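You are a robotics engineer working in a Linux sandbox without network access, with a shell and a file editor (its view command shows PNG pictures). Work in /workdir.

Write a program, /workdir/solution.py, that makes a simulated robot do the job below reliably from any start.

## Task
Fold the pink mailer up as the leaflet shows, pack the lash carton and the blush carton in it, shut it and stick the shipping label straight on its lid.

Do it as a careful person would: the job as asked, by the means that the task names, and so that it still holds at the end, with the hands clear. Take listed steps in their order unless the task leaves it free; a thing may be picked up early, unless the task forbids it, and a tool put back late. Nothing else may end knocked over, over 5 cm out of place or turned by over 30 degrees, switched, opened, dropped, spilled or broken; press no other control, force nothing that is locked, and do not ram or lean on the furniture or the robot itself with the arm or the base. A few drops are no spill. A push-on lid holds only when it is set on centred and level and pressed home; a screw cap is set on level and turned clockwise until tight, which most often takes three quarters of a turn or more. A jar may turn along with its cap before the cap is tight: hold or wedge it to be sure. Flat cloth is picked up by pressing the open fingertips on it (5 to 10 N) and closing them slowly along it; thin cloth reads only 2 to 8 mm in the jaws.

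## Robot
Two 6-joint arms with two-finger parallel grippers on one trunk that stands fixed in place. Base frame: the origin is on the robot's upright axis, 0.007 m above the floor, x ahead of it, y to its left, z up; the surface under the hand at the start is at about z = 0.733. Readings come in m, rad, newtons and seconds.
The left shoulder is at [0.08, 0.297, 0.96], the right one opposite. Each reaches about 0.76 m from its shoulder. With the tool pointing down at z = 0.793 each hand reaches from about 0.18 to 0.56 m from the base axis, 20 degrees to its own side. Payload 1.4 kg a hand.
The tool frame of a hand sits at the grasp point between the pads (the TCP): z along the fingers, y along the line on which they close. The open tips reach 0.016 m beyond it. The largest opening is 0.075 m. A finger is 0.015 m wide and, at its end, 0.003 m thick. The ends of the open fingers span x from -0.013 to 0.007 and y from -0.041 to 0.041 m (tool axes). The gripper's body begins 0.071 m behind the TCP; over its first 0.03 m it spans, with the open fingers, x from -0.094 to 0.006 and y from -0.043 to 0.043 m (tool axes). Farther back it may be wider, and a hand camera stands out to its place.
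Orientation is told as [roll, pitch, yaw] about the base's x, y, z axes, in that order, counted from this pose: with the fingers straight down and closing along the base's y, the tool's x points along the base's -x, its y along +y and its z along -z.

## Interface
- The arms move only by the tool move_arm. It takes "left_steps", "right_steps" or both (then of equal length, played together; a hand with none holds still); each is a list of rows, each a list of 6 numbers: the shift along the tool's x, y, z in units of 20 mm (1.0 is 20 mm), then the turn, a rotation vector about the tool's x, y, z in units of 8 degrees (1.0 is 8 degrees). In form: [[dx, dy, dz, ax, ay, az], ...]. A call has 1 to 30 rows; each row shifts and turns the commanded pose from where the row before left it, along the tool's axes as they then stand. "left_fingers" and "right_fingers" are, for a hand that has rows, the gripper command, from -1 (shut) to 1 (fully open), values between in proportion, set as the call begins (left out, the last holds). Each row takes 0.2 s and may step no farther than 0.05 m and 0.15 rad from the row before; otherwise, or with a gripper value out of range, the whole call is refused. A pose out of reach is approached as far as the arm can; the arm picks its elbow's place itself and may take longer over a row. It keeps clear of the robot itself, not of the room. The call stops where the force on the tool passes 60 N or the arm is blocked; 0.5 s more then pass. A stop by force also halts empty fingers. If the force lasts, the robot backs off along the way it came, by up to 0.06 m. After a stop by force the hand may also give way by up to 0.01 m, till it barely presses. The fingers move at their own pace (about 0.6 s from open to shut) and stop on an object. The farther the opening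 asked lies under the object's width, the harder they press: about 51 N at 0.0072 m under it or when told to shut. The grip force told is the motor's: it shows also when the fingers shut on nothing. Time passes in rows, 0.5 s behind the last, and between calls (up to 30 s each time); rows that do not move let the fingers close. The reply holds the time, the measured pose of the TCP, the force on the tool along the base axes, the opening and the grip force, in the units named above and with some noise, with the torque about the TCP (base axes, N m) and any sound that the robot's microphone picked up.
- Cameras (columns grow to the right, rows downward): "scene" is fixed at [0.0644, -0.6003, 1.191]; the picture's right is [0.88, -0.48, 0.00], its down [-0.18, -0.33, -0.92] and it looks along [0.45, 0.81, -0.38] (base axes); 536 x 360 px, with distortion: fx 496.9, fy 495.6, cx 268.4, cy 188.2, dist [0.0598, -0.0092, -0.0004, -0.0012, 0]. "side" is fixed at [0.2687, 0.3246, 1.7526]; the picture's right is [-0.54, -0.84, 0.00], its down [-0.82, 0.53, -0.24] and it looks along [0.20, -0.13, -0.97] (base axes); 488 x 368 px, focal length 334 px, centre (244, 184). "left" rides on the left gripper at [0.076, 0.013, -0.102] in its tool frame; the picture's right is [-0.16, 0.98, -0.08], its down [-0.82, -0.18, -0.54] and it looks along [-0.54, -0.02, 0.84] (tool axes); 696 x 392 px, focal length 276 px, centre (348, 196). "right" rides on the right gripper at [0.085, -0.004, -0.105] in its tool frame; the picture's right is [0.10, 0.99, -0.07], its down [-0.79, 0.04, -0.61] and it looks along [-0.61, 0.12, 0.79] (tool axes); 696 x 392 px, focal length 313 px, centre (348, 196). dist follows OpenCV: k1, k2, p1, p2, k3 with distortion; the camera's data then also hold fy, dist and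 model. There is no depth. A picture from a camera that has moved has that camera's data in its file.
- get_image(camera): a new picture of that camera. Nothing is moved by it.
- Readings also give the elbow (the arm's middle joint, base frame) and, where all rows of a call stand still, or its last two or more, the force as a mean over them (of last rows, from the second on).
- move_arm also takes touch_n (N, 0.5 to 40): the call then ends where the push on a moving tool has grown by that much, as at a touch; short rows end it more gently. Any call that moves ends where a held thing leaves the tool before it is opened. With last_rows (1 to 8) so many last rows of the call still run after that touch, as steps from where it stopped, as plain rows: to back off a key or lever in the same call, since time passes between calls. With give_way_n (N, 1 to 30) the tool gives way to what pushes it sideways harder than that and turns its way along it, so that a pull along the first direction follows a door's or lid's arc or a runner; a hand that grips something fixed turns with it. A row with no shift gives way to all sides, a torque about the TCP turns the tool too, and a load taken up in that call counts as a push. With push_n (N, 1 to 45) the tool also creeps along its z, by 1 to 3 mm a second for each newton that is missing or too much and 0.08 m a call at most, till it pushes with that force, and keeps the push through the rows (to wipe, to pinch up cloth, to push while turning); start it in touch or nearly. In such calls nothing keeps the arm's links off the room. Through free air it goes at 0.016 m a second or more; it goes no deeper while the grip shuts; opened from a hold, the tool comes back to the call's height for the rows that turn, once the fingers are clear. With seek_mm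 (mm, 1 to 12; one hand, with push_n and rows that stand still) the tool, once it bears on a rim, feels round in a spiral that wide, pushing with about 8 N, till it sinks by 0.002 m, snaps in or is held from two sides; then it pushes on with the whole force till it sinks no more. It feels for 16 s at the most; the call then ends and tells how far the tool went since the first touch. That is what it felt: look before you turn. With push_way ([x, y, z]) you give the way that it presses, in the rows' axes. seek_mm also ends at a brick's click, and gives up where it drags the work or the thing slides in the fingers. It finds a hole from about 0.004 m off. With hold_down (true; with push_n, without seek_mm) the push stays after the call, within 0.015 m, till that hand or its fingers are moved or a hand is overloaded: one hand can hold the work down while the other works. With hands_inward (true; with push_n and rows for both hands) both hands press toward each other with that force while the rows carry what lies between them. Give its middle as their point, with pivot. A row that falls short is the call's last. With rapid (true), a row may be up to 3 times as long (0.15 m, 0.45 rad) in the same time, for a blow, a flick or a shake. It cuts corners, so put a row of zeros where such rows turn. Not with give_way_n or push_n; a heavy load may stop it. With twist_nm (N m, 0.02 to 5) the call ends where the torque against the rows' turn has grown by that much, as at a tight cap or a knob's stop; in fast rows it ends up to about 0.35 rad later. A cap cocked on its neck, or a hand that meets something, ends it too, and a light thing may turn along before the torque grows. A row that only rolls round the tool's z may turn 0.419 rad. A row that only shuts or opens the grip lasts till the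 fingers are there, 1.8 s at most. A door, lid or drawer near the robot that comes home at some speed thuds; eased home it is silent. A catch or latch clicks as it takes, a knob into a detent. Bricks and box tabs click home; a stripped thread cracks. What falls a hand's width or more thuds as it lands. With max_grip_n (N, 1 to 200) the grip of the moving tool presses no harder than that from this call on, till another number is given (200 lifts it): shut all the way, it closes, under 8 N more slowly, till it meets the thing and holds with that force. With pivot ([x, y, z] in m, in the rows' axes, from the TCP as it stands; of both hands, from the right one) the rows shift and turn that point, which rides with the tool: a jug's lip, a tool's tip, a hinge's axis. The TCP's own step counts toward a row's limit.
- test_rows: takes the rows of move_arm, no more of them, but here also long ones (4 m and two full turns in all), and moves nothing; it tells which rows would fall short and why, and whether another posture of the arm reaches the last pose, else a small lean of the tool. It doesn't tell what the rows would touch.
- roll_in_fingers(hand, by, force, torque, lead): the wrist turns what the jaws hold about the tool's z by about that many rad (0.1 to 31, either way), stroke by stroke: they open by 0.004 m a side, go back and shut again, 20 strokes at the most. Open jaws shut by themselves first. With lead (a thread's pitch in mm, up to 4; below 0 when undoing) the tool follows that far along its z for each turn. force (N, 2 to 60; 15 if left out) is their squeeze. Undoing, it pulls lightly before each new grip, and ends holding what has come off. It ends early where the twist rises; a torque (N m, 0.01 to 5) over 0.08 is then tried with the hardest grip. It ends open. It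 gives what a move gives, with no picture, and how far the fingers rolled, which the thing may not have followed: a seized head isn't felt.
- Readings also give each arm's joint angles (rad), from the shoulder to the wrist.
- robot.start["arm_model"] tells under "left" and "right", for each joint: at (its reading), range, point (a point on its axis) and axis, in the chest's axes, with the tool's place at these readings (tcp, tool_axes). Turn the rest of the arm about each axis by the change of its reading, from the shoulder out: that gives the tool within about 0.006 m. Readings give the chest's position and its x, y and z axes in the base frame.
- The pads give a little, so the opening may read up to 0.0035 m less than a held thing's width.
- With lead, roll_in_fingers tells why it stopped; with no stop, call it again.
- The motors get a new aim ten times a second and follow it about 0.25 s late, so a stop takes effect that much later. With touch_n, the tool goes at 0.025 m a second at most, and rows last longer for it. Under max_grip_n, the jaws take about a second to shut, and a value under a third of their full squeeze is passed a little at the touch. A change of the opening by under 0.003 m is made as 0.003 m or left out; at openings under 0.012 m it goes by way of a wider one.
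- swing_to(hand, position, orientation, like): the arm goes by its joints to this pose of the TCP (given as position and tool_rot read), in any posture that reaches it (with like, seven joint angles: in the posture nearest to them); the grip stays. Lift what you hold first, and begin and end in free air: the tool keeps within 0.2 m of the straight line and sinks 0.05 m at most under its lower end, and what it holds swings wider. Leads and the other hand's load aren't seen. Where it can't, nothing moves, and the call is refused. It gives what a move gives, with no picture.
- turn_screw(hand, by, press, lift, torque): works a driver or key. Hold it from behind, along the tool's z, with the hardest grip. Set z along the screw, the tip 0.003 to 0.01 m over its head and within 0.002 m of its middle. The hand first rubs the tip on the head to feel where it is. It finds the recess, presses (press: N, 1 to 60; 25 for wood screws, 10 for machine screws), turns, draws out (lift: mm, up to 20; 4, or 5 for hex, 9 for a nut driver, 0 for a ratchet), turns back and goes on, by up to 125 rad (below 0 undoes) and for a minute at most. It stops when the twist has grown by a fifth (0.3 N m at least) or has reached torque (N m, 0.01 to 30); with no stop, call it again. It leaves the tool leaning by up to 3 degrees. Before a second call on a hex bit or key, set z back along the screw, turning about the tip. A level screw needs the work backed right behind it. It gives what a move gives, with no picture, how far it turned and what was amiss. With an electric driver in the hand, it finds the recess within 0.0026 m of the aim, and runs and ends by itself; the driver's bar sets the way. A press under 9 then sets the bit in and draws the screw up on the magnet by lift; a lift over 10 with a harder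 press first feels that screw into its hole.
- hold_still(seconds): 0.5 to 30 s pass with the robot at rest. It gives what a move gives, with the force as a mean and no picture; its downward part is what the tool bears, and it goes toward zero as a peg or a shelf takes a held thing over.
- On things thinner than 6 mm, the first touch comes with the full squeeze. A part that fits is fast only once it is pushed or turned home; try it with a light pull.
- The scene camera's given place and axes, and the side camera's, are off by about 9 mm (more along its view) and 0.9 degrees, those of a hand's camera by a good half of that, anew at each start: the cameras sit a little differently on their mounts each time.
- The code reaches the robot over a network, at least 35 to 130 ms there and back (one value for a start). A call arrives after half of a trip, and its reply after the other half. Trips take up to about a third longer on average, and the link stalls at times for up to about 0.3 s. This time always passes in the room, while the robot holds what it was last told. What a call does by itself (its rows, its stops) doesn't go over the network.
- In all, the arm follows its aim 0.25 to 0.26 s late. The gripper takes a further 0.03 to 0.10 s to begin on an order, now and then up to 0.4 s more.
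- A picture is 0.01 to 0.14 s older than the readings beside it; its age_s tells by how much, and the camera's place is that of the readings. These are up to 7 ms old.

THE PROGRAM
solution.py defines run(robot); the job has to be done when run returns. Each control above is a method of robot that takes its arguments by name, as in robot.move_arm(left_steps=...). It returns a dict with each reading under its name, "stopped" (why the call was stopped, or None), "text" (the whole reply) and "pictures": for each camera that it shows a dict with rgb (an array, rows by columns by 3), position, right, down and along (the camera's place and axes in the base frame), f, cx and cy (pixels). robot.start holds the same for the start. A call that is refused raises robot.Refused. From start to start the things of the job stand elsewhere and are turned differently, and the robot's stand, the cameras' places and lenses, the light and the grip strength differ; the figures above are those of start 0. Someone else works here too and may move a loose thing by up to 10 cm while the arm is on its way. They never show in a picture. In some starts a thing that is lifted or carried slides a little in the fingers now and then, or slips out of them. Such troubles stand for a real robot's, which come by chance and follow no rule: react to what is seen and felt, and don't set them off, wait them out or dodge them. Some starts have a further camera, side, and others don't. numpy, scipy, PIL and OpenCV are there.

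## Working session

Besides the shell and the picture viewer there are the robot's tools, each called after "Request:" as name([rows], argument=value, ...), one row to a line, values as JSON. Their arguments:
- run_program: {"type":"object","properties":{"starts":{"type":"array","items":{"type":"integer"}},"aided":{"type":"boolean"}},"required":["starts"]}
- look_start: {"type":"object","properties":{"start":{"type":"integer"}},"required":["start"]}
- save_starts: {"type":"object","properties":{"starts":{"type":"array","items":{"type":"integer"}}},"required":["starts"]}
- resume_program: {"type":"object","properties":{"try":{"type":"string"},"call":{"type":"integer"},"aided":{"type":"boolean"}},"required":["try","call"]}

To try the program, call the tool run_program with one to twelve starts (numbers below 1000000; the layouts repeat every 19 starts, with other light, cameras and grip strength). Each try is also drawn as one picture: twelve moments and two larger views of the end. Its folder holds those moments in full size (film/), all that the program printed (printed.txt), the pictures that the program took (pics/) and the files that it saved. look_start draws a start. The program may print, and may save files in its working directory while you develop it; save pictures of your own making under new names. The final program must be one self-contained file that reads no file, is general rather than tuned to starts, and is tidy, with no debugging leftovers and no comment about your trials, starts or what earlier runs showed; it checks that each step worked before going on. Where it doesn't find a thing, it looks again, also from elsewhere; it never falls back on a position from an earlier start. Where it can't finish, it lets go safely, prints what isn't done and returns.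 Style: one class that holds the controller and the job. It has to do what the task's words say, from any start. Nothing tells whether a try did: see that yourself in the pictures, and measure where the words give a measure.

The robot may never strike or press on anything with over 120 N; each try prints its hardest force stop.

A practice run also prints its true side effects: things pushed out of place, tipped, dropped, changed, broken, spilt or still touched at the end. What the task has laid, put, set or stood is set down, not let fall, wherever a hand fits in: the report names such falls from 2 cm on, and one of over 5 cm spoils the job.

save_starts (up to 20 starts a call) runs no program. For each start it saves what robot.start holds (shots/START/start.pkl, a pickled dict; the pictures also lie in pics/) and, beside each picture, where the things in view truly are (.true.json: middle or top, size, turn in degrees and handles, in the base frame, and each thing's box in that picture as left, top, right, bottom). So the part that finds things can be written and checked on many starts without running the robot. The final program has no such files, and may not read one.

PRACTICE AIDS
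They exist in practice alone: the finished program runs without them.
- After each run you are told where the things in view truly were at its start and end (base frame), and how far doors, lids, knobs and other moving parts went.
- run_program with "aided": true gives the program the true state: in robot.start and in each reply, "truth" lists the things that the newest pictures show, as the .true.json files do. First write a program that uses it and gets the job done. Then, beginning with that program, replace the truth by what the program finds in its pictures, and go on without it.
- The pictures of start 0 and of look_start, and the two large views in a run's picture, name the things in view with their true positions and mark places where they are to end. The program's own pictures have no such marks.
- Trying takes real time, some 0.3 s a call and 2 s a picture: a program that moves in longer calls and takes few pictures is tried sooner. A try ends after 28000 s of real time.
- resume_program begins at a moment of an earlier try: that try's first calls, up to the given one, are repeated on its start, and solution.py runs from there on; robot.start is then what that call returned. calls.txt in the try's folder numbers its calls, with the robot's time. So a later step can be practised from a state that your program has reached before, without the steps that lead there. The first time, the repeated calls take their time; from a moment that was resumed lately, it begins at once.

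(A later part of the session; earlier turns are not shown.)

```bash
cd /workdir && ls && cat src/a_head.py
```

```text
__pycache__
build.sh
dev
dry.py
geo.py
kin_t.py
last.sh
lib.py
mont.py
pics
runs
shots
solution.py
src
start0
t1.py
t10.py
t2.py
t3.py
t4.py
t5.py
t6.py
t7.py
t8.py
t9.py
tab.py
v
"""Folds a roll-end mailer with two arms, packs two cartons in it, shuts it and labels it.

Lengths are in mm, forces in N and angles in rad unless a name or comment says degrees.
A pose is a 4x4 matrix. The mailer's frame lies on the table under the middle of its floor,
with x toward a side wall, y toward the lid and z up.
"""
import cv2
import numpy as np
from scipy import ndimage
from scipy.optimize import least_squares
from scipy.spatial.transform import Rotation

DEG = np.pi / 180
SIDE = {"left": 1, "right": -1}
OTHER = {"left": "right", "right": "left"}

# The arm: each joint's axis, the link behind it, its range and its stiffness in N mm / rad.
AXES = (2, 1, 1, 1, 0, 2)
LINKS = np.array([[20, 0, 0], [0, 0, 264], [245, 0, 60], [0, 0, -74], [0, 0, 0], [-44, 0, -166.3]])
LOW = np.array([-2.58, -1.536, -1.536, -3.107, -1.536, -2.059])
HIGH = np.array([2.58, 2.059, 1.483, -0.035, 1.536, 2.059])
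STIFFNESS = np.array([80, 80, 80, 28, 11, 10.5]) * 1e3
DOWN = np.diag([-1.0, 1.0, -1.0])
TIP = np.array([0.0, 0.0, 16.0])
BASE = np.eye(4)

# The arm's shape as rows of balls: the frame that carries a row, its first and last ball (x, y, z, radius), its count.
SHAPE = [(frame, np.linspace(first, last, count)) for frame, first, last, count in (
    (6, (0, 0, 10, 6), (-8, 0, -50, 16), 5), (6, (-12, 0, -4, 6), (-79, 0, -55, 10), 5),
    (6, (-85, -35, -67, 11), (-85, 35, -67, 11), 4), (6, (-5, -35, -67, 11), (-5, 35, -67, 11), 4),
    (6, (-45, -33, -67, 13), (-45, 33, -67, 13), 3), (6, (-44, 0, -100, 30), (-44, 0, -166, 33), 4),
    (6, (92, 0, -115, 20), (92, 0, -115, 20), 1), (6, (65, 0, -112, 8), (0, 0, -108, 8), 4),
    (3, (20, 0, -74, 34), (64, 0, -74, 36), 3), (3, (0, -20, 0, 33), (0, 20, 0, 33), 2),
    (2, (0, 0, 40, 45), (205, 0, 60, 35), 6))]

# Poses of the left hand for calibrating on the blank: x, y, height over the table, roll, pitch, yaw.
SURVEY = ((280, 170, 200, 0, 6, -20), (330, 200, 130, -30, 0, -10), (400, 230, 140, 0, -20, -80),
          (470, 230, 130, 15, 15, -105), (370, 230, 160, -5, 5, -65), (400, 150, 140, -20, -25, 10),
          (300, 160, 130, -10, 18, 25))

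# The mailer's die cut.
CARD = 2.7
HALF_OUTLINE = np.array([
    (12, -119.5), (95, -119.5), (95, -117.5), (123, -115.5), (147, -101.5), (147, -62.5), (144, -58),
    (161.3, -58), (161.3, -53.6), (168, -53.6), (229, -51.3), (229, -40), (231.5, -38), (231.5, -20),
    (229, -18), (229, 18), (231.5, 20), (231.5, 38), (229, 40), (229, 51.3), (168, 53.6), (161.3, 53.6),
    (161.3, 58), (144, 58), (147, 62.5), (147, 101.5), (123, 115.5), (95, 117.5), (91, 119.4), (87.2, 122),
    (98, 124.5), (110, 131.5), (121, 142.5), (131, 155), (140.3, 170), (140.3, 205), (87.2, 222.5),
    (87.2, 229.2), (82, 229.2), (82, 266), (80.5, 273.7), (76.1, 280.1), (69.7, 284.5), (62, 286)])
OUTLINE = np.r_[HALF_OUTLINE, HALF_OUTLINE[::-1] * [-1, 1], [(-9, -113), (-4, -109), (4, -109), (9, -113)]]


def turn(axis, angle):
    """Rotation matrix about the x, y or z axis (0, 1, 2)."""
    c, s = np.cos(angle), np.sin(angle)
    i, j = (axis + 1) % 3, (axis + 2) % 3
    rot = np.eye(3)
    rot[i, i], rot[i, j], rot[j, i], rot[j, j] = c, -s, s, c
    return rot


def from_rotvec(vec):
    return cv2.Rodrigues(np.array(vec, float))[0]


def to_rotvec(rot):
    return Rotation.from_matrix(rot).as_rotvec()


def pose(place=(0, 0, 0), rot=None):
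    out = np.eye(4)
    out[:3, 3] = place
    if rot is not None:
        out[:3, :3] = rot
    return out


def nudge(six):
    """The small pose given by a shift and a rotation vector."""
    return pose(six[:3], from_rotvec(six[3:]))


def level_pose(x, y, z, yaw):
    return pose((x, y, z), turn(2, yaw))


def yaw_of(frame):
    return np.arctan2(frame[1, 0], frame[0, 0])


def invert(frame):
    return pose(-frame[:3, :3].T @ frame[:3, 3], frame[:3, :3].T)


def carry(frame, points):
    return np.asarray(points, float) @ frame[:3, :3].T + frame[:3, 3]


def between(a, b, share):
    spin = to_rotvec(a[:3, :3].T @ b[:3, :3])
    return pose(a[:3, 3] + share * (b[:3, 3] - a[:3, 3]), a[:3, :3] @ from_rotvec(share * spin))


def unit(vec):
    vec = np.asarray(vec, float)
    return vec / (np.linalg.norm(vec, axis=-1, keepdims=True) + 1e-12)


def wrap(angle, period=2 * np.pi):
    return (angle + period / 2) % period - period / 2


def hand_rot(roll, pitch, yaw):
    """A hand's orientation from angles in degrees, counted from fingers down and closing along y."""
    return turn(2, yaw * DEG) @ turn(1, pitch * DEG) @ turn(0, roll * DEG) @ DOWN


def aimed(along, camera):
    """A hand's orientation from the way its fingers point and the side on which its camera stands."""
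    along = unit(along)
    closing = unit(np.cross(along, camera))
    return np.array([np.cross(closing, along), closing, along]).T


def spot(frame, place, rot, push=(0, 0, 0)):
    """A point of a path, given in a frame: the fingertips' pose and the force with which they push."""
    return frame @ pose(place, rot), frame[:3, :3] @ np.asarray(push, float)


def arm_frames(hand, joints):
    """The frames at the six joints, each turned by its joint, and then the tool's."""
    place, rot, frames = np.array([60.0, 300 * SIDE[hand], 960]), np.eye(3), []
    for axis, angle, link in zip(AXES, joints, LINKS):
        rot = rot @ turn(axis, angle)
        frames.append(pose(place, rot))
        place = place + rot @ link
    return frames + [pose(place, rot @ DOWN)]


def arm_joints(hand, tool):
    """The joint angles for a tool pose, and how far they are from their limits (below 0: out of reach)."""
    rot = tool[:3, :3] @ DOWN
    wrist = tool[:3, 3] - rot @ LINKS[5] - [60, 300 * SIDE[hand], 960]
    yaw = np.arctan2(wrist[1], wrist[0])
    rest = turn(2, -yaw) @ rot
    pitch = np.arctan2(rest[0, 2], rest[2, 2])
    out, up = np.hypot(wrist[0], wrist[1]) - 20 + 74 * np.sin(pitch), wrist[2] + 74 * np.cos(pitch)
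    span, upper, fore = np.hypot(out, up), 264, np.hypot(245, 60)
    shoulder = np.arctan2(out, up) - np.arccos(np.clip((upper**2 + span**2 - fore**2) / (2 * upper * span), -1, 1))
    elbow = np.arccos(np.clip((span**2 - upper**2 - fore**2) / (2 * upper * fore), -1, 1)) - np.arctan2(245, 60)
    joints = np.array([yaw, shoulder, elbow, pitch - shoulder - elbow,
                       -np.arcsin(np.clip(rest[1, 2], -1, 1)), np.arctan2(rest[1, 0], rest[1, 1])])
    return joints, min((joints - LOW).min(), (HIGH - joints).min(), (upper + fore - span) / 100)


def arm_balls(frames):
    """Balls (x, y, z, radius) that fill the hand and the forearm."""
    return np.concatenate([np.c_[carry(frames[index], row[:, :3]), row[:, 3]] for index, row in SHAPE])


def ball_gap(some, others):
    return (np.linalg.norm(some[:, None, :3] - others[:, :3], axis=2) - some[:, None, 3] - others[:, 3]).min()


def block_gap(balls, frame, half):
    """How far the nearest of the balls is from a block, given by its middle's frame and half its size."""
    beyond = np.abs(carry(invert(frame), balls[:, :3])) - half
    return (np.linalg.norm(np.maximum(beyond, 0), axis=1) + np.minimum(beyond.max(1), 0) - balls[:, 3]).min()


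def body_gap(frames):
    """How far the hand is from where the robot's own guard stops it in front of the shoulders."""
    guard = np.c_[carry(frames[6], [(-32, 0, -67), (82, 0, -120), (-44, 0, -185)]), [93, 45, 45]]
    upper_arm = np.c_[np.linspace(frames[0][:3, 3] - [0, 0, 60], frames[2][:3, 3], 8), np.full(8, 30)]
    return min(block_gap(guard, pose((0, 0, 829)), (138, 440, 21)), ball_gap(guard[:2], upper_arm))


def joint_torques(frames, point, force):
    """The torque about each joint of a force that acts at a point of the hand."""
    places = np.array([f[:3, 3] for f in frames[:6]])
    axes = np.array([f[:3, axis] for f, axis in zip(frames, AXES)])
    return np.cross(axes, point - places) @ force


def true_tool(hand, joints, errors):
    """The tool's pose, given the joints' zero errors (6), the give of elbow and wrist (3) and a shift (3)."""
    frames = arm_frames(hand, joints)
    sag = joint_torques(frames, carry(frames[6], (-44, 0, -105)), np.array([0, 0, -0.011]))
    tool = arm_frames(hand, joints + errors[:6] + np.r_[0, 0, errors[6:9] * (sag[2:5] - [2.5, 0, 0]), 0])[6]
    tool[:3, 3] += errors[9:12]
    return tool


def camera_pose(picture):
    u, _, v = np.linalg.svd(np.array([picture["right"], picture["down"], picture["along"]]).T)
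    return pose(1000 * np.asarray(picture["position"]), u @ v)


def project(view, points, eye=None):
    """Pixels (column, row) and depths of points in a view."""
    local = carry(invert(view["eye"] if eye is None else eye), points)
    depth = np.maximum(local[..., 2], 1)
    u, v = local[..., 0] / depth, local[..., 1] / depth
    if view.get("dist") is not None:
        k1, k2, p1, p2, k3 = view["dist"]
        r = np.minimum(u * u + v * v, 1)
        gain = 1 + r * (k1 + r * (k2 + r * k3))
        u, v = u * gain + 2 * p1 * u * v + p2 * (r + 2 * u * u), v * gain + p1 * (r + 2 * v * v) + 2 * p2 * u * v
    pixels = np.stack([view["f"] * u + view["cx"] - 0.5, view.get("fy", view["f"]) * v + view["cy"] - 0.5], -1)
    return pixels, local[..., 2]


def in_view(view, pixels, depth, border=3):
    rows, cols = view["rgb"].shape[:2]
    return (depth > 15) & (pixels >= border).all(-1) & (pixels < [cols - 1 - border, rows - 1 - border]).all(-1)


def sample(image, pixels):
    """Interpolated values of an image at a 2-d array of pixels."""
    pixels = np.clip(pixels, -1e4, 1e4).astype(np.float32)
    return cv2.remap(image, pixels[..., 0], pixels[..., 1], cv2.INTER_LINEAR, borderMode=cv2.BORDER_REPLICATE)


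def along_edges(corners, step, shortest=8):
    """Points spread along a closed polygon's longer edges, and the edges' directions there."""
    points, ways = [], []
    for a, b in zip(corners, np.roll(corners, -1, 0)):
        length = np.linalg.norm(b - a)
        if length >= shortest:
            count = max(1, int(length / step))
            points += [a + (b - a) * (i + 0.5) / count for i in range(count)]
            ways += [(b - a) / length] * count
    return np.array(points), np.array(ways)


def log_pink(rgb):
    """How pink each pixel is; neither brightness nor a colour cast changes the differences."""
    return np.log(cv2.GaussianBlur(rgb.astype(np.float32), (0, 0), 0.7) + 12) @ np.float32([1, -2, 1])


def strongest_step(image, usable, pixels, normals, reach):
    """Where the image falls most steeply along each normal: offsets in pixels and heights of the steps."""
    offsets = np.arange(-reach - 3, reach + 3.01, 0.5)
    lines = pixels[:, None] + offsets[None, :, None] * normals[:, None]
    values, good = sample(image, lines), sample(usable.astype(np.float32), lines) > 0.5
    fall = 0.65 * (values[:, 4:-8] - values[:, 8:-4] + values[:, 5:-7] - values[:, 7:-5])
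    index = np.arange(len(fall))
    best = (fall * (good[:, 12:] & good[:, :-12])).argmax(1).clip(1, fall.shape[1] - 2)
    before, peak, after = (fall[index, best + i] for i in (-1, 0, 1))
    fine = ((before - after) / (before + after - 2 * peak - 1e-9) / 4).clip(-0.5, 0.5)
    return offsets[6:-6][best] + fine, peak * (good[index, best] & good[index, best + 12])
```

```bash
cd /workdir && cat src/b_core.py && cat src/c_calib.py && cat dev/devlib.py && cat dev/e6.py && cat build.sh && cat dry.py
```

```text
class MailerJob:
    """The controller of both arms and the job that they do."""

    def __init__(self, robot):
        self.robot = robot
        self.reading = robot.start
        self.aim = {hand: self.read_tool(hand) for hand in SIDE}
        self.errors = {hand: np.zeros(12) for hand in SIDE}
        self.trim = {hand: np.zeros(6) for hand in SIDE}
        self.goal = {hand: (self.aim[hand] @ pose(TIP), np.zeros(3)) for hand in SIDE}
        pictures = robot.start["pictures"]
        self.mount = {hand: invert(self.aim[hand]) @ camera_pose(pictures[hand]) for hand in SIDE}
        self.fixed_eye = {name: camera_pose(pictures[name]) for name in pictures if name not in SIDE}
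        self.table = 740.0
        self.box = None
        self.heard = []

    # ---------------------------------------------------------------- readings

    def read_tool(self, hand):
        rot = Rotation.from_euler("xyz", self.reading[hand + "_tool_rot"]).as_matrix() @ DOWN
        return pose(1000 * np.asarray(self.reading[hand + "_position"]), rot)

    def read_joints(self, hand):
        return arm_joints(hand, self.read_tool(hand))[0]

    def tool(self, hand):
        return true_tool(hand, self.read_joints(hand), self.errors[hand])

    def tip(self, hand):
        """The pose of the point midway between the fingertips."""
        return self.tool(hand) @ pose(TIP)

    def opening(self, hand):
        return 1000 * self.reading[hand + "_gripper_width"]

    def force(self, hand):
        return np.asarray(self.reading[hand + "_wrist_force"], float)

    def look(self, camera):
        view = dict(self.robot.get_image(camera=camera)["pictures"][camera], name=camera)
        if camera in SIDE:
            view.update(joints=self.read_joints(camera), eye=self.tool(camera) @ self.mount[camera])
        else:
            view.update(eye=self.fixed_eye[camera])
        return view

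    # ---------------------------------------------------------------- motion

    def motor_joints(self, hand, tip):
        """The joint readings at which the fingertips truly have this pose."""
        wanted = tip @ pose(-TIP)
        target = arm_joints(hand, wanted)[0]
        joints = target
        for _ in range(2):
            joints = joints + target - arm_joints(hand, true_tool(hand, joints, self.errors[hand]))[0]
        return joints

    def command(self, hand, tip, push):
        """The tool pose to ask for, so that the soft arm has its fingertips at tip while they push with push."""
        joints = self.motor_joints(hand, tip)
        joints = joints + self.trim[hand] + joint_torques(arm_frames(hand, joints), tip[:3, 3], push) / STIFFNESS
        if arm_joints(hand, tip @ pose(-TIP))[1] < -0.05:
            raise RuntimeError(f"the {hand} hand can't reach {tip[:3, 3].round()}")
        return arm_frames(hand, np.clip(joints, LOW + 0.04, HIGH - 0.04))[6]

    def move(self, fingers=None, speed=150, **paths):
        """Takes the hands together through lists of (fingertip pose, push), at most at speed in mm/s."""
        stops = {hand: [] for hand in paths}
        for index in range(max(map(len, paths.values()))):
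            goals = {hand: path[min(index, len(path) - 1)] for hand, path in paths.items()}
            count = 1
            for hand, (tip, push) in goals.items():
                step = invert(self.goal[hand][0]) @ tip
                count = max(count, np.linalg.norm(step[:3, 3]) / (0.2 * speed),
                            np.linalg.norm(to_rotvec(step[:3, :3])) / 0.125,
                            np.linalg.norm(push - self.goal[hand][1]) / 6)
            count = int(np.ceil(count))
            for hand, (tip, push) in goals.items():
                start, load = self.goal[hand]
                stops[hand] += [self.command(hand, between(start, tip, i / count), load + (push - load) * i / count)
                                for i in range(1, count + 1)]
                self.goal[hand] = (tip, np.asarray(push, float))
        self.send(stops, {hand + "_fingers": width / 37.5 - 1 for hand, width in (fingers or {}).items()})

    def send(self, stops, options):
        """Turns commanded tool poses into rows and plays them."""
        rows = {hand: [] for hand in stops}
        for aims in zip(*stops.values()):
            steps = [invert(self.aim[hand]) @ aim for hand, aim in zip(stops, aims)]
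            count = int(max(max(np.linalg.norm(s[:3, 3]) / 48, np.linalg.norm(to_rotvec(s[:3, :3])) / 0.147)
                            for s in steps)) + 1
            for hand, aim, step in zip(stops, aims, steps):
                spin = to_rotvec(step[:3, :3]) / count
                rows[hand] += [np.r_[from_rotvec(-i * spin) @ step[:3, 3] / count / 20, spin / (8 * DEG)].tolist()
                               for i in range(count)]
                self.aim[hand] = aim
        for first in range(0, len(rows[hand]), 30):
            self.note(self.robot.move_arm(**{h + "_steps": r[first:first + 30] for h, r in rows.items()}, **options))
            if self.reading["stopped"] or "out of reach" in self.reading["text"]:
                for hand in stops:
                    self.aim[hand], self.goal[hand] = self.read_tool(hand), (self.tip(hand), np.zeros(3))
                    self.trim[hand] = np.zeros(6)
                raise RuntimeError(f"a move fell short ({self.reading['stopped'] or 'out of reach'})")

    def note(self, reply):
        self.reading = reply
        self.heard += [line for line in reply["text"].splitlines() if "click" in line or "thud" in line]

    def settle(self, *hands, within=1.0):
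        """In free air, corrects the commands for what friction and weight keep the hands from their goals."""
        for _ in range(3):
            off = [h for h in hands if np.linalg.norm(self.tip(h)[:3, 3] - self.goal[h][0][:3, 3]) > within]
            if not off:
                break
            for hand in off:
                miss = self.motor_joints(hand, self.goal[hand][0]) - self.read_joints(hand)
                self.trim[hand] = np.clip(self.trim[hand] + 0.8 * miss, -0.04, 0.04)
            self.move(**{hand: [self.goal[hand]] for hand in off})

    # ---------------------------------------------------------------- finding the blank, calibrating on it

    def top_view(self, view, image, height, scale=5):
        """An image laid out on a level plane: rows run along base x from 0, columns along y from -800."""
        x, y = np.mgrid[0:1000:scale, -800:800:scale]
        pixels, depth = project(view, np.stack([x, y, np.full(x.shape, height)], -1))
        return sample(image, pixels), in_view(view, pixels, depth)

    def spot_blank(self, view):
        """The pose at which the flat blank's shape best fits a view, and the contrast of that fit."""
        pink, seen = self.top_view(view, log_pink(view["rgb"]), self.table)
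        seen &= self.top_view(view, view["rgb"].max(2), self.table)[0] > 90
        if not seen.any():
            return np.eye(4), 0.0
        pink = (np.clip(pink - np.percentile(pink[seen], 30), 0, 0.4) - 0.17) * seen
        best = (-np.inf, None, None)
        for yaw in np.arange(0, 360, 4) * DEG:
            inside = np.zeros((141, 141), np.uint8)
            corners = OUTLINE @ turn(2, yaw)[:2, :2].T / 5 + 70
            cv2.fillPoly(inside, [np.int32(corners[:, ::-1] * 16)], 1, shift=4)
            shape = 1.5 * inside - 0.5 * cv2.dilate(inside, np.ones((9, 9), np.uint8))
            score = cv2.filter2D(np.float32(pink), -1, np.float32(shape), borderType=cv2.BORDER_CONSTANT)
            if score.max() > best[0]:
                best = (score.max(), np.unravel_index(score.argmax(), score.shape), yaw)
        score, (row, col), yaw = best
        return level_pose(5 * row, 5 * col - 800, self.table, yaw), score / inside.sum()

    def trace_blank(self, view, blank, reaches=(30, 18, 10, 6, 4, 3)):
        """Follows the flat blank's outline in a view.

        Gives the camera's pose in the blank's frame, with a matrix that weighs small changes of it, or None.
        """
        points, ways = along_edges(np.c_[OUTLINE, np.full(len(OUTLINE), CARD)], 4)
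        start, shift = invert(blank) @ view["eye"], np.zeros(6)
        scale = np.array([1, 1, 1, 0.004, 0.004, 0.004])
        pink, lit = log_pink(view["rgb"]), view["rgb"].max(2) > 80
        for reach in reaches:
            eye = start @ nudge(shift * scale)
            pixels, depth = project(view, points, eye)
            normals = unit(project(view, points + ways, eye)[0] - pixels)[:, ::-1] * [-1, 1]
            offset, height = strongest_step(pink, lit, pixels, normals, reach)
            found = in_view(view, pixels, depth) & (height > 0.12)
            if found.sum() < 90:
                return None
            targets, across = (pixels + offset[:, None] * normals)[found], normals[found]

            def misfit(x):
                moved = project(view, points[found], start @ nudge(x * scale))[0]
                return np.r_[((moved - targets) * across).sum(1) / max(0.5, reach / 6), x / 30]

            fit = least_squares(misfit, shift, loss="cauchy", max_nfev=15)
            shift = fit.x
            if reach == 6:
                bench = np.median(sample(view["rgb"], (targets + 5 * across)[None])[0], 0)
                pink = cv2.GaussianBlur(np.float32(view["rgb"] @ ([1, -2, 1] / bench)), (0, 0), 0.7)
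        if (np.abs(fit.fun) < 1.5).sum() < max(90, 0.65 * found.sum()):
            return None
        spread = np.linalg.inv(fit.jac.T @ fit.jac) * 9 + np.eye(6) * 0.5
        return start @ nudge(shift * scale), np.linalg.cholesky(np.linalg.inv(spread)).T / scale

    def finger_ends(self, hand, views):
        """The open fingers' ends: their places in the tool's frame and their pixels in the hand's camera."""
        light = np.max([view["rgb"].mean(2) for view in views], 0).astype(np.float32)
        ends, pixels = [], []
        for side in (-1, 1):
            end = np.array([6.3, side * (self.opening(hand) / 2 + 1.4), 15.5])
            guess, root = project(views[0], [end, end - [6, 0, 20]], self.mount[hand])[0]
            ahead = unit(guess - root)
            u, v = np.mgrid[-45:30:0.25, -35:35:0.25]
            patch = guess + u[..., None] * ahead + v[..., None] * ahead[::-1] * [-1, 1]
            values = sample(light, patch)
            labels, count = ndimage.label(values < (np.percentile(values, 1) + np.median(values)) / 2)
            if count:
                finger = labels == 1 + np.argmax(np.bincount(labels.ravel())[1:])
                far = u[finger].max()
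                ends.append(end)
                pixels.append(guess + far * ahead + v[finger & (u > far - 2)].mean() * ahead[::-1] * [-1, 1])
        return np.array(ends), np.array(pixels)

    def solve_arms(self, sights, fingers):
        """Fits both arms' errors, the hand cameras' mounts and the blank's pose to the traced views."""
        prior = np.r_[np.array([0.6, 0.8, 0.8, 2, 1, 3, 0.2, 0.5, 0.5]) * DEG, 2, 2, 2, 4, 4, 4, [0.5 * DEG] * 3]
        usual = np.r_[np.zeros(6), np.array([0.1, 0.7, 0.7]) * DEG, np.zeros(9)]
        start = self.box

        def unpack(x):
            arms = {hand: usual + prior * part for hand, part in zip(SIDE, x[4:].reshape(2, -1))}
            return start @ level_pose(*x[:3], x[3] / 200), arms

        def misfit(x):
            blank, arms = unpack(x)
            out = [x[4:]]
            for hand, values in arms.items():
                mount = self.mount[hand] @ nudge(values[12:])
                for view, (eye, weights) in sights[hand]:
                    gap = invert(blank @ eye) @ true_tool(hand, view["joints"], values[:12]) @ mount
                    out.append(weights @ np.r_[gap[:3, 3], to_rotvec(gap[:3, :3])])
                ends, pixels = fingers[hand]
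                out.append((project(view, ends, mount)[0] - pixels).ravel() / 0.5)
            return np.concatenate(out)

        fit = least_squares(misfit, np.zeros(40), max_nfev=6)
        fit = least_squares(misfit, fit.x, loss="soft_l1", f_scale=2, max_nfev=8)
        self.box, arms = unpack(fit.x)
        self.table = self.box[2, 3]
        for hand, values in arms.items():
            self.errors[hand], self.mount[hand] = values[:12], self.mount[hand] @ nudge(values[12:])
            joints = arm_joints(hand, self.aim[hand])[0] - self.trim[hand]
            self.goal[hand] = (true_tool(hand, joints, self.errors[hand]) @ pose(TIP), np.zeros(3))
        return fit

    def hover(self, hand, x, y, height, roll=0, pitch=0, yaw=0, middle=0.0):
        """A path point over the table, given for the left hand and mirrored about y = middle for the right."""
        side = SIDE[hand]
        return spot(BASE, (x, middle + side * y, self.table + height), hand_rot(side * roll, pitch, side * yaw))

    def calibrate(self):
        """Looks at the flat blank from several poses of each hand and calibrates arms and cameras on it."""
        blank, contrast = self.spot_blank(self.look("scene"))
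        middle = np.clip(blank[1, 3], -100, 130) if contrast > 0.1 else 0.0
        views, sights = {hand: [] for hand in SIDE}, {hand: [] for hand in SIDE}
        for sideways in (middle, middle - 80 * np.sign(middle + 0.1)):
            for place in SURVEY:
                self.move(fingers={hand: 75 for hand in SIDE}, speed=220,
                          **{hand: [self.hover(hand, *place, middle=sideways)] for hand in SIDE})
                for hand in SIDE:
                    view = self.look(hand)
                    views[hand].append(view)
                    blank, contrast = self.spot_blank(view)
                    traced = self.trace_blank(view, blank) if contrast > 0.07 else None
                    if traced:
                        sights[hand].append((view, traced))
            guesses = np.array([view["eye"] @ invert(eye) for hand in SIDE for view, (eye, _) in sights[hand]])
            if len(guesses):
                ends = guesses[:, :3] @ [0, 250, 0, 1]
                typical = guesses[np.linalg.norm(ends[:, None] - ends, axis=2).sum(1).argmin()]
                self.box = level_pose(*typical[:3, 3], yaw_of(typical))
                for hand in SIDE:
                    sights[hand] = [(view, traced) for view, traced in sights[hand] if np.linalg.norm(
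                        (self.box @ traced[0] - view["eye"])[:3, 3]) < 60]
            if min(map(len, sights.values())) >= 5:
                break
        else:
            raise RuntimeError("the flat mailer was not found")
        self.fit = self.solve_arms(sights, {hand: self.finger_ends(hand, views[hand]) for hand in SIDE})
        self.sights = [len(s) for s in sights.values()]


# ======================= development only =======================
import pickle, time, os, sys, traceback
np.set_printoptions(precision=1,suppress=True,linewidth=220)
_f=None; _p=print
def dprint(*a,**k):
    global _f
    if not os.path.basename(os.getcwd())[:3].isdigit(): return _p(*a,**k)
    if _f is None: _f=open('out.txt','w')
    _p(*a,**k,file=_f,flush=True)
class Rec:
    def __init__(s,robot):
        s.r=robot; s.start=robot.start; s.Refused=robot.Refused; s.log=[('start',{},robot.start,None)]; s.job=None; s.n=0; s.T={}; s.upd(robot.start)
    def upd(s,r):
        s.fresh={t['name']:t for t in r.get('truth') or []}; s.T.update(s.fresh)
    def __getattr__(s,name):
        def f(**k):
            r=getattr(s.r,name)(**k); s.n+=1; s.upd(r); q=dict(r); q['n']=s.n
            if q.get('pictures'): q['pictures']={c:{**p,'rgb':cv2.imencode('.png',p['rgb'])[1]} for c,p in q['pictures'].items()}
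            s.log.append((name,k,q,pickle.dumps({a:getattr(s.job,a,None) for a in('aim','goal','box','angles')}) if s.job else None))
            e=[l for l in r['text'].split('\n') if l and not l.startswith(('left_','right_','chest','time','taken')) and 'joints allow' not in l]
            if e and name!='test_rows': dprint('   !',s.n,r.get('time'),e)
            return r
        return f
    def save(s): pickle.dump(s.log,open('log.pkl','wb'))
def short(n): return ''.join(w[0] for w in n.split()[2:])
def true_box(T):
    m=T['pink mailer']; y=m['yaw']*DEG
    for n in('outer wall',):
        a,b=T.get('pink mailer right '+n),T.get('pink mailer left '+n)
        if a and b: d=np.array(a['pivot'])-b['pivot']; y=np.arctan2(d[1],d[0])
    return level_pose(*(np.array(m['centre'])*1e3-[0,0,1.35]),y)
def status(j,tag='',*hands):
    R=j.robot; s=f'[{R.n} {j.reading["time"]}] {tag}'
    for h in hands: s+=f' {h[0]}{carry(invert(j.box),j.tip(h)[:3,3]).round()} F{(j.box[:3,:3].T@j.force(h)).round()} w{j.opening(h):.1f}'
    if 'pink mailer' in R.fresh and j.box is not None:
        d=invert(j.box)@getattr(j,'gauge',BASE)@true_box(R.fresh); s+=f' box{d[:3,3].round()} {yaw_of(d)/DEG:.0f}'+(f' tilt{R.fresh["pink mailer"]["tilt"]}' if R.fresh["pink mailer"]["tilt"] else '')
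    s+=' '+' '.join(f"{short(n)}={t['now']:.0f}" for n,t in sorted(R.fresh.items()) if 'now' in t and abs(t['now'])>.9)
    dprint(s.replace('.  ',' ').replace('. ',' ').replace('.]',']').replace('  ',' '))
def keep(j,tag):
    d={k:v for k,v in j.__dict__.items() if k not in('robot',)}; d['reading']={k:v for k,v in d['reading'].items() if k!='pictures'}
    pickle.dump((j.robot.n,tag,d),open(f'state_{j.robot.n}_{tag}.pkl','wb')); dprint('== state',j.robot.n,tag)
def make_job(robot):
    """fresh job, or the kept state that matches a resumed moment"""
    import glob
    R=Rec(robot)
    if robot.start.get('time',1)==0: j=MailerJob(R); R.job=j; return j,None
    st=robot.start
    for f in sorted(glob.glob('/workdir/runs/*/state_*.pkl'),reverse=True):
        n,tag,d=pickle.load(open(f,'rb')); r=d['reading']
        if abs(r['time']-st['time'])<.25 and all(np.abs(np.array(r[k])-st[k]).max()<.003 for k in('left_position','right_position')):
            j=MailerJob.__new__(MailerJob); j.__dict__.update(d); j.robot=R; j.reading=st; R.job=j; R.n=n; dprint('resumed',f); return j,tag
    raise Exception('no state '+st['text'])
def rpy(r,p,y): return Rotation.from_euler('xyz',[r,p,y],degrees=True).as_matrix()@DOWN
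def run(robot):
    j,tag=make_job(robot)
    try: experiment(j,tag)
    except Exception: dprint(traceback.format_exc()[-900:])
    finally: j.robot.save()
def replay(run):
    """job (from the run's or its parent's kept state) and its views"""
    import glob
    L=pickle.load(open(run+'/log.pkl','rb')); fs=sorted(glob.glob(run+'/state_*.pkl'),key=lambda f:int(f.split('state_')[1].split('_')[0]))
    first=open(run+'/out.txt').readline()
    if first.startswith('resumed'): fs=[first.split()[1]]
    j=MailerJob.__new__(MailerJob); j.__dict__.update(pickle.load(open(fs[0],'rb'))[2]); V=[]; T={}
    for name,k,r,st in L:
        if 'left_position' in r: j.reading=r
        if st: j.__dict__.update(pickle.loads(st))
        fresh={t['name']:t for t in r.get('truth') or []}; T={**T,**fresh}
        if name=='get_image':
            c=k['camera']; v=dict(r['pictures'][c],name=c,n=r['n'],T=T,fresh=fresh,reading=j.reading,box=j.box,angles=getattr(j,'angles',None)); v['rgb']=cv2.imdecode(v['rgb'],1)
            if c in SIDE: v.update(joints=j.read_joints(c),eye=j.tool(c)@j.mount[c])
            else: v['eye']=j.fixed_eye[c]
            V.append(v)
    return j,V,L
def experiment(j,tag):
    B=j.box; P=lambda p,R,F=(0,0,0):spot(j.box,p,R,F)
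    now=lambda n:j.robot.T['pink mailer '+n]['now']
    def arc(a,r,lean,f=0,dz=0,fz=0,w=0,ft=0,x0=-98.2):
        a=a*DEG; R=aimed((np.tan(lean*DEG),0,-1),(0,-1,0)); c=R[:,1]*np.sign(R[0,1])
        return P(np.array((x0-r*np.cos(a),0,r*np.sin(a)+dz+2))+c*w/2,R,(f*np.cos(a)+ft*np.sin(a),0,-f*np.sin(a)-fz+ft*np.cos(a)))
    def go(*ps,tag='',**k): j.move(left=list(ps),speed=100,**k); status(j,tag,'left')
    j.move(fingers={'left':30},left=[arc(0,145,50,0,25,w=30),arc(0,145,50,0,4,w=30),arc(0,116,50,0,4,w=30)]); status(j,'under',"left")
    for a in (15,30,42): go(arc(a-7,114,50,w=30),arc(a,112,50,w=30,ft=2),tag=a)
    go(arc(45,105,30,ft=2),arc(45,105,30,ft=2),tag='deeper')
    go(*[arc(45,105,30,ft=2)]*3,fingers={'left':0},tag='grip'); j.look('scene'); a0=45
    for a1 in (50,70,90,110,130):
        go(*[arc(a,108,90-a+8,ft=2,f=-3) for a in np.linspace(a0,a1,5)],tag=a1)
        go(*[arc(a,108,90-a) for a in np.linspace(a1,a1*.7,4)],tag='back'); a0=a1*.7
        go(*[arc(a0,108,90-a0)]*3,fingers={'left':75},tag='open')
        j.look('scene')
        go(*[arc(a0,108,90-a0)]*3,fingers={'left':0})
#!/bin/bash
# build.sh exp.py : dev build ; build.sh : final
cd /workdir
if [ -n "$1" ]; then cat src/[a-y]_*.py dev/devlib.py $@ > solution.py; cat src/[a-y]_*.py dev/devlib.py > lib.py; else cat src/*.py > solution.py; fi
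python3 -m py_compile solution.py
"""dry run of solution.py from a kept state with an ideal robot: python3 dry.py runs/X/state_N_tag.pkl"""
import sys,pickle,numpy as np,os,importlib.util,traceback
sp=importlib.util.spec_from_file_location('S','solution.py'); S=importlib.util.module_from_spec(sp); sp.loader.exec_module(S)
f=sys.argv[1]; n,tag,d=pickle.load(open(f,'rb')); L=pickle.load(open(os.path.dirname(f)+'/log.pkl','rb'))
class Fake:
    Refused=Exception
    def __init__(s): s.start=dict(d['reading']); s.aim=dict(d['aim']); s.r=dict(s.start)
    def move_arm(s,**k):
        for h in S.SIDE:
            for row in k.get(h+'_steps',[]): s.aim[h]=s.aim[h]@S.nudge(np.array(row)*([20]*3+[8*S.DEG]*3))
            s.r[h+'_position']=s.aim[h][:3,3]/1e3; s.r[h+'_tool_rot']=S.Rotation.from_matrix(s.aim[h][:3,:3]@S.DOWN).as_euler('xyz')
            if h+'_fingers' in k: s.r[h+'_gripper_width']=max(.002,(k[h+'_fingers']+1)*.0375)
        F={h:S.arm_frames(h,S.arm_joints(h,s.aim[h])[0]) for h in S.SIDE}
        g=[S.body_gap(F['left']),S.body_gap(F['right']),S.ball_gap(S.arm_balls(F['left']),S.arm_balls(F['right']))]
        if min(g)<8: print('call',R.n+1,'body l, body r, arms',np.round(g))
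        s.r['text']=''; return dict(s.r)
    def hold_still(s,**k): return dict(s.r)
    def get_image(s,camera): return dict(text='',pictures={camera:L[0][2]['pictures'].get(camera) if L[0][2].get('pictures') else dict(rgb=np.zeros((9,9,3),np.uint8))})
R=S.Rec(Fake())
for e in L: R.T.update({t['name']:t for t in e[2].get('truth') or []})
j=S.MailerJob.__new__(S.MailerJob); j.__dict__.update(d); j.robot=R; R.job=j; R.n=n
if len(sys.argv)<3: S.status=lambda *a:None
try: S.experiment(j,tag); print('dry ok',R.n)
except Exception: print(traceback.format_exc()[-1500:])
```

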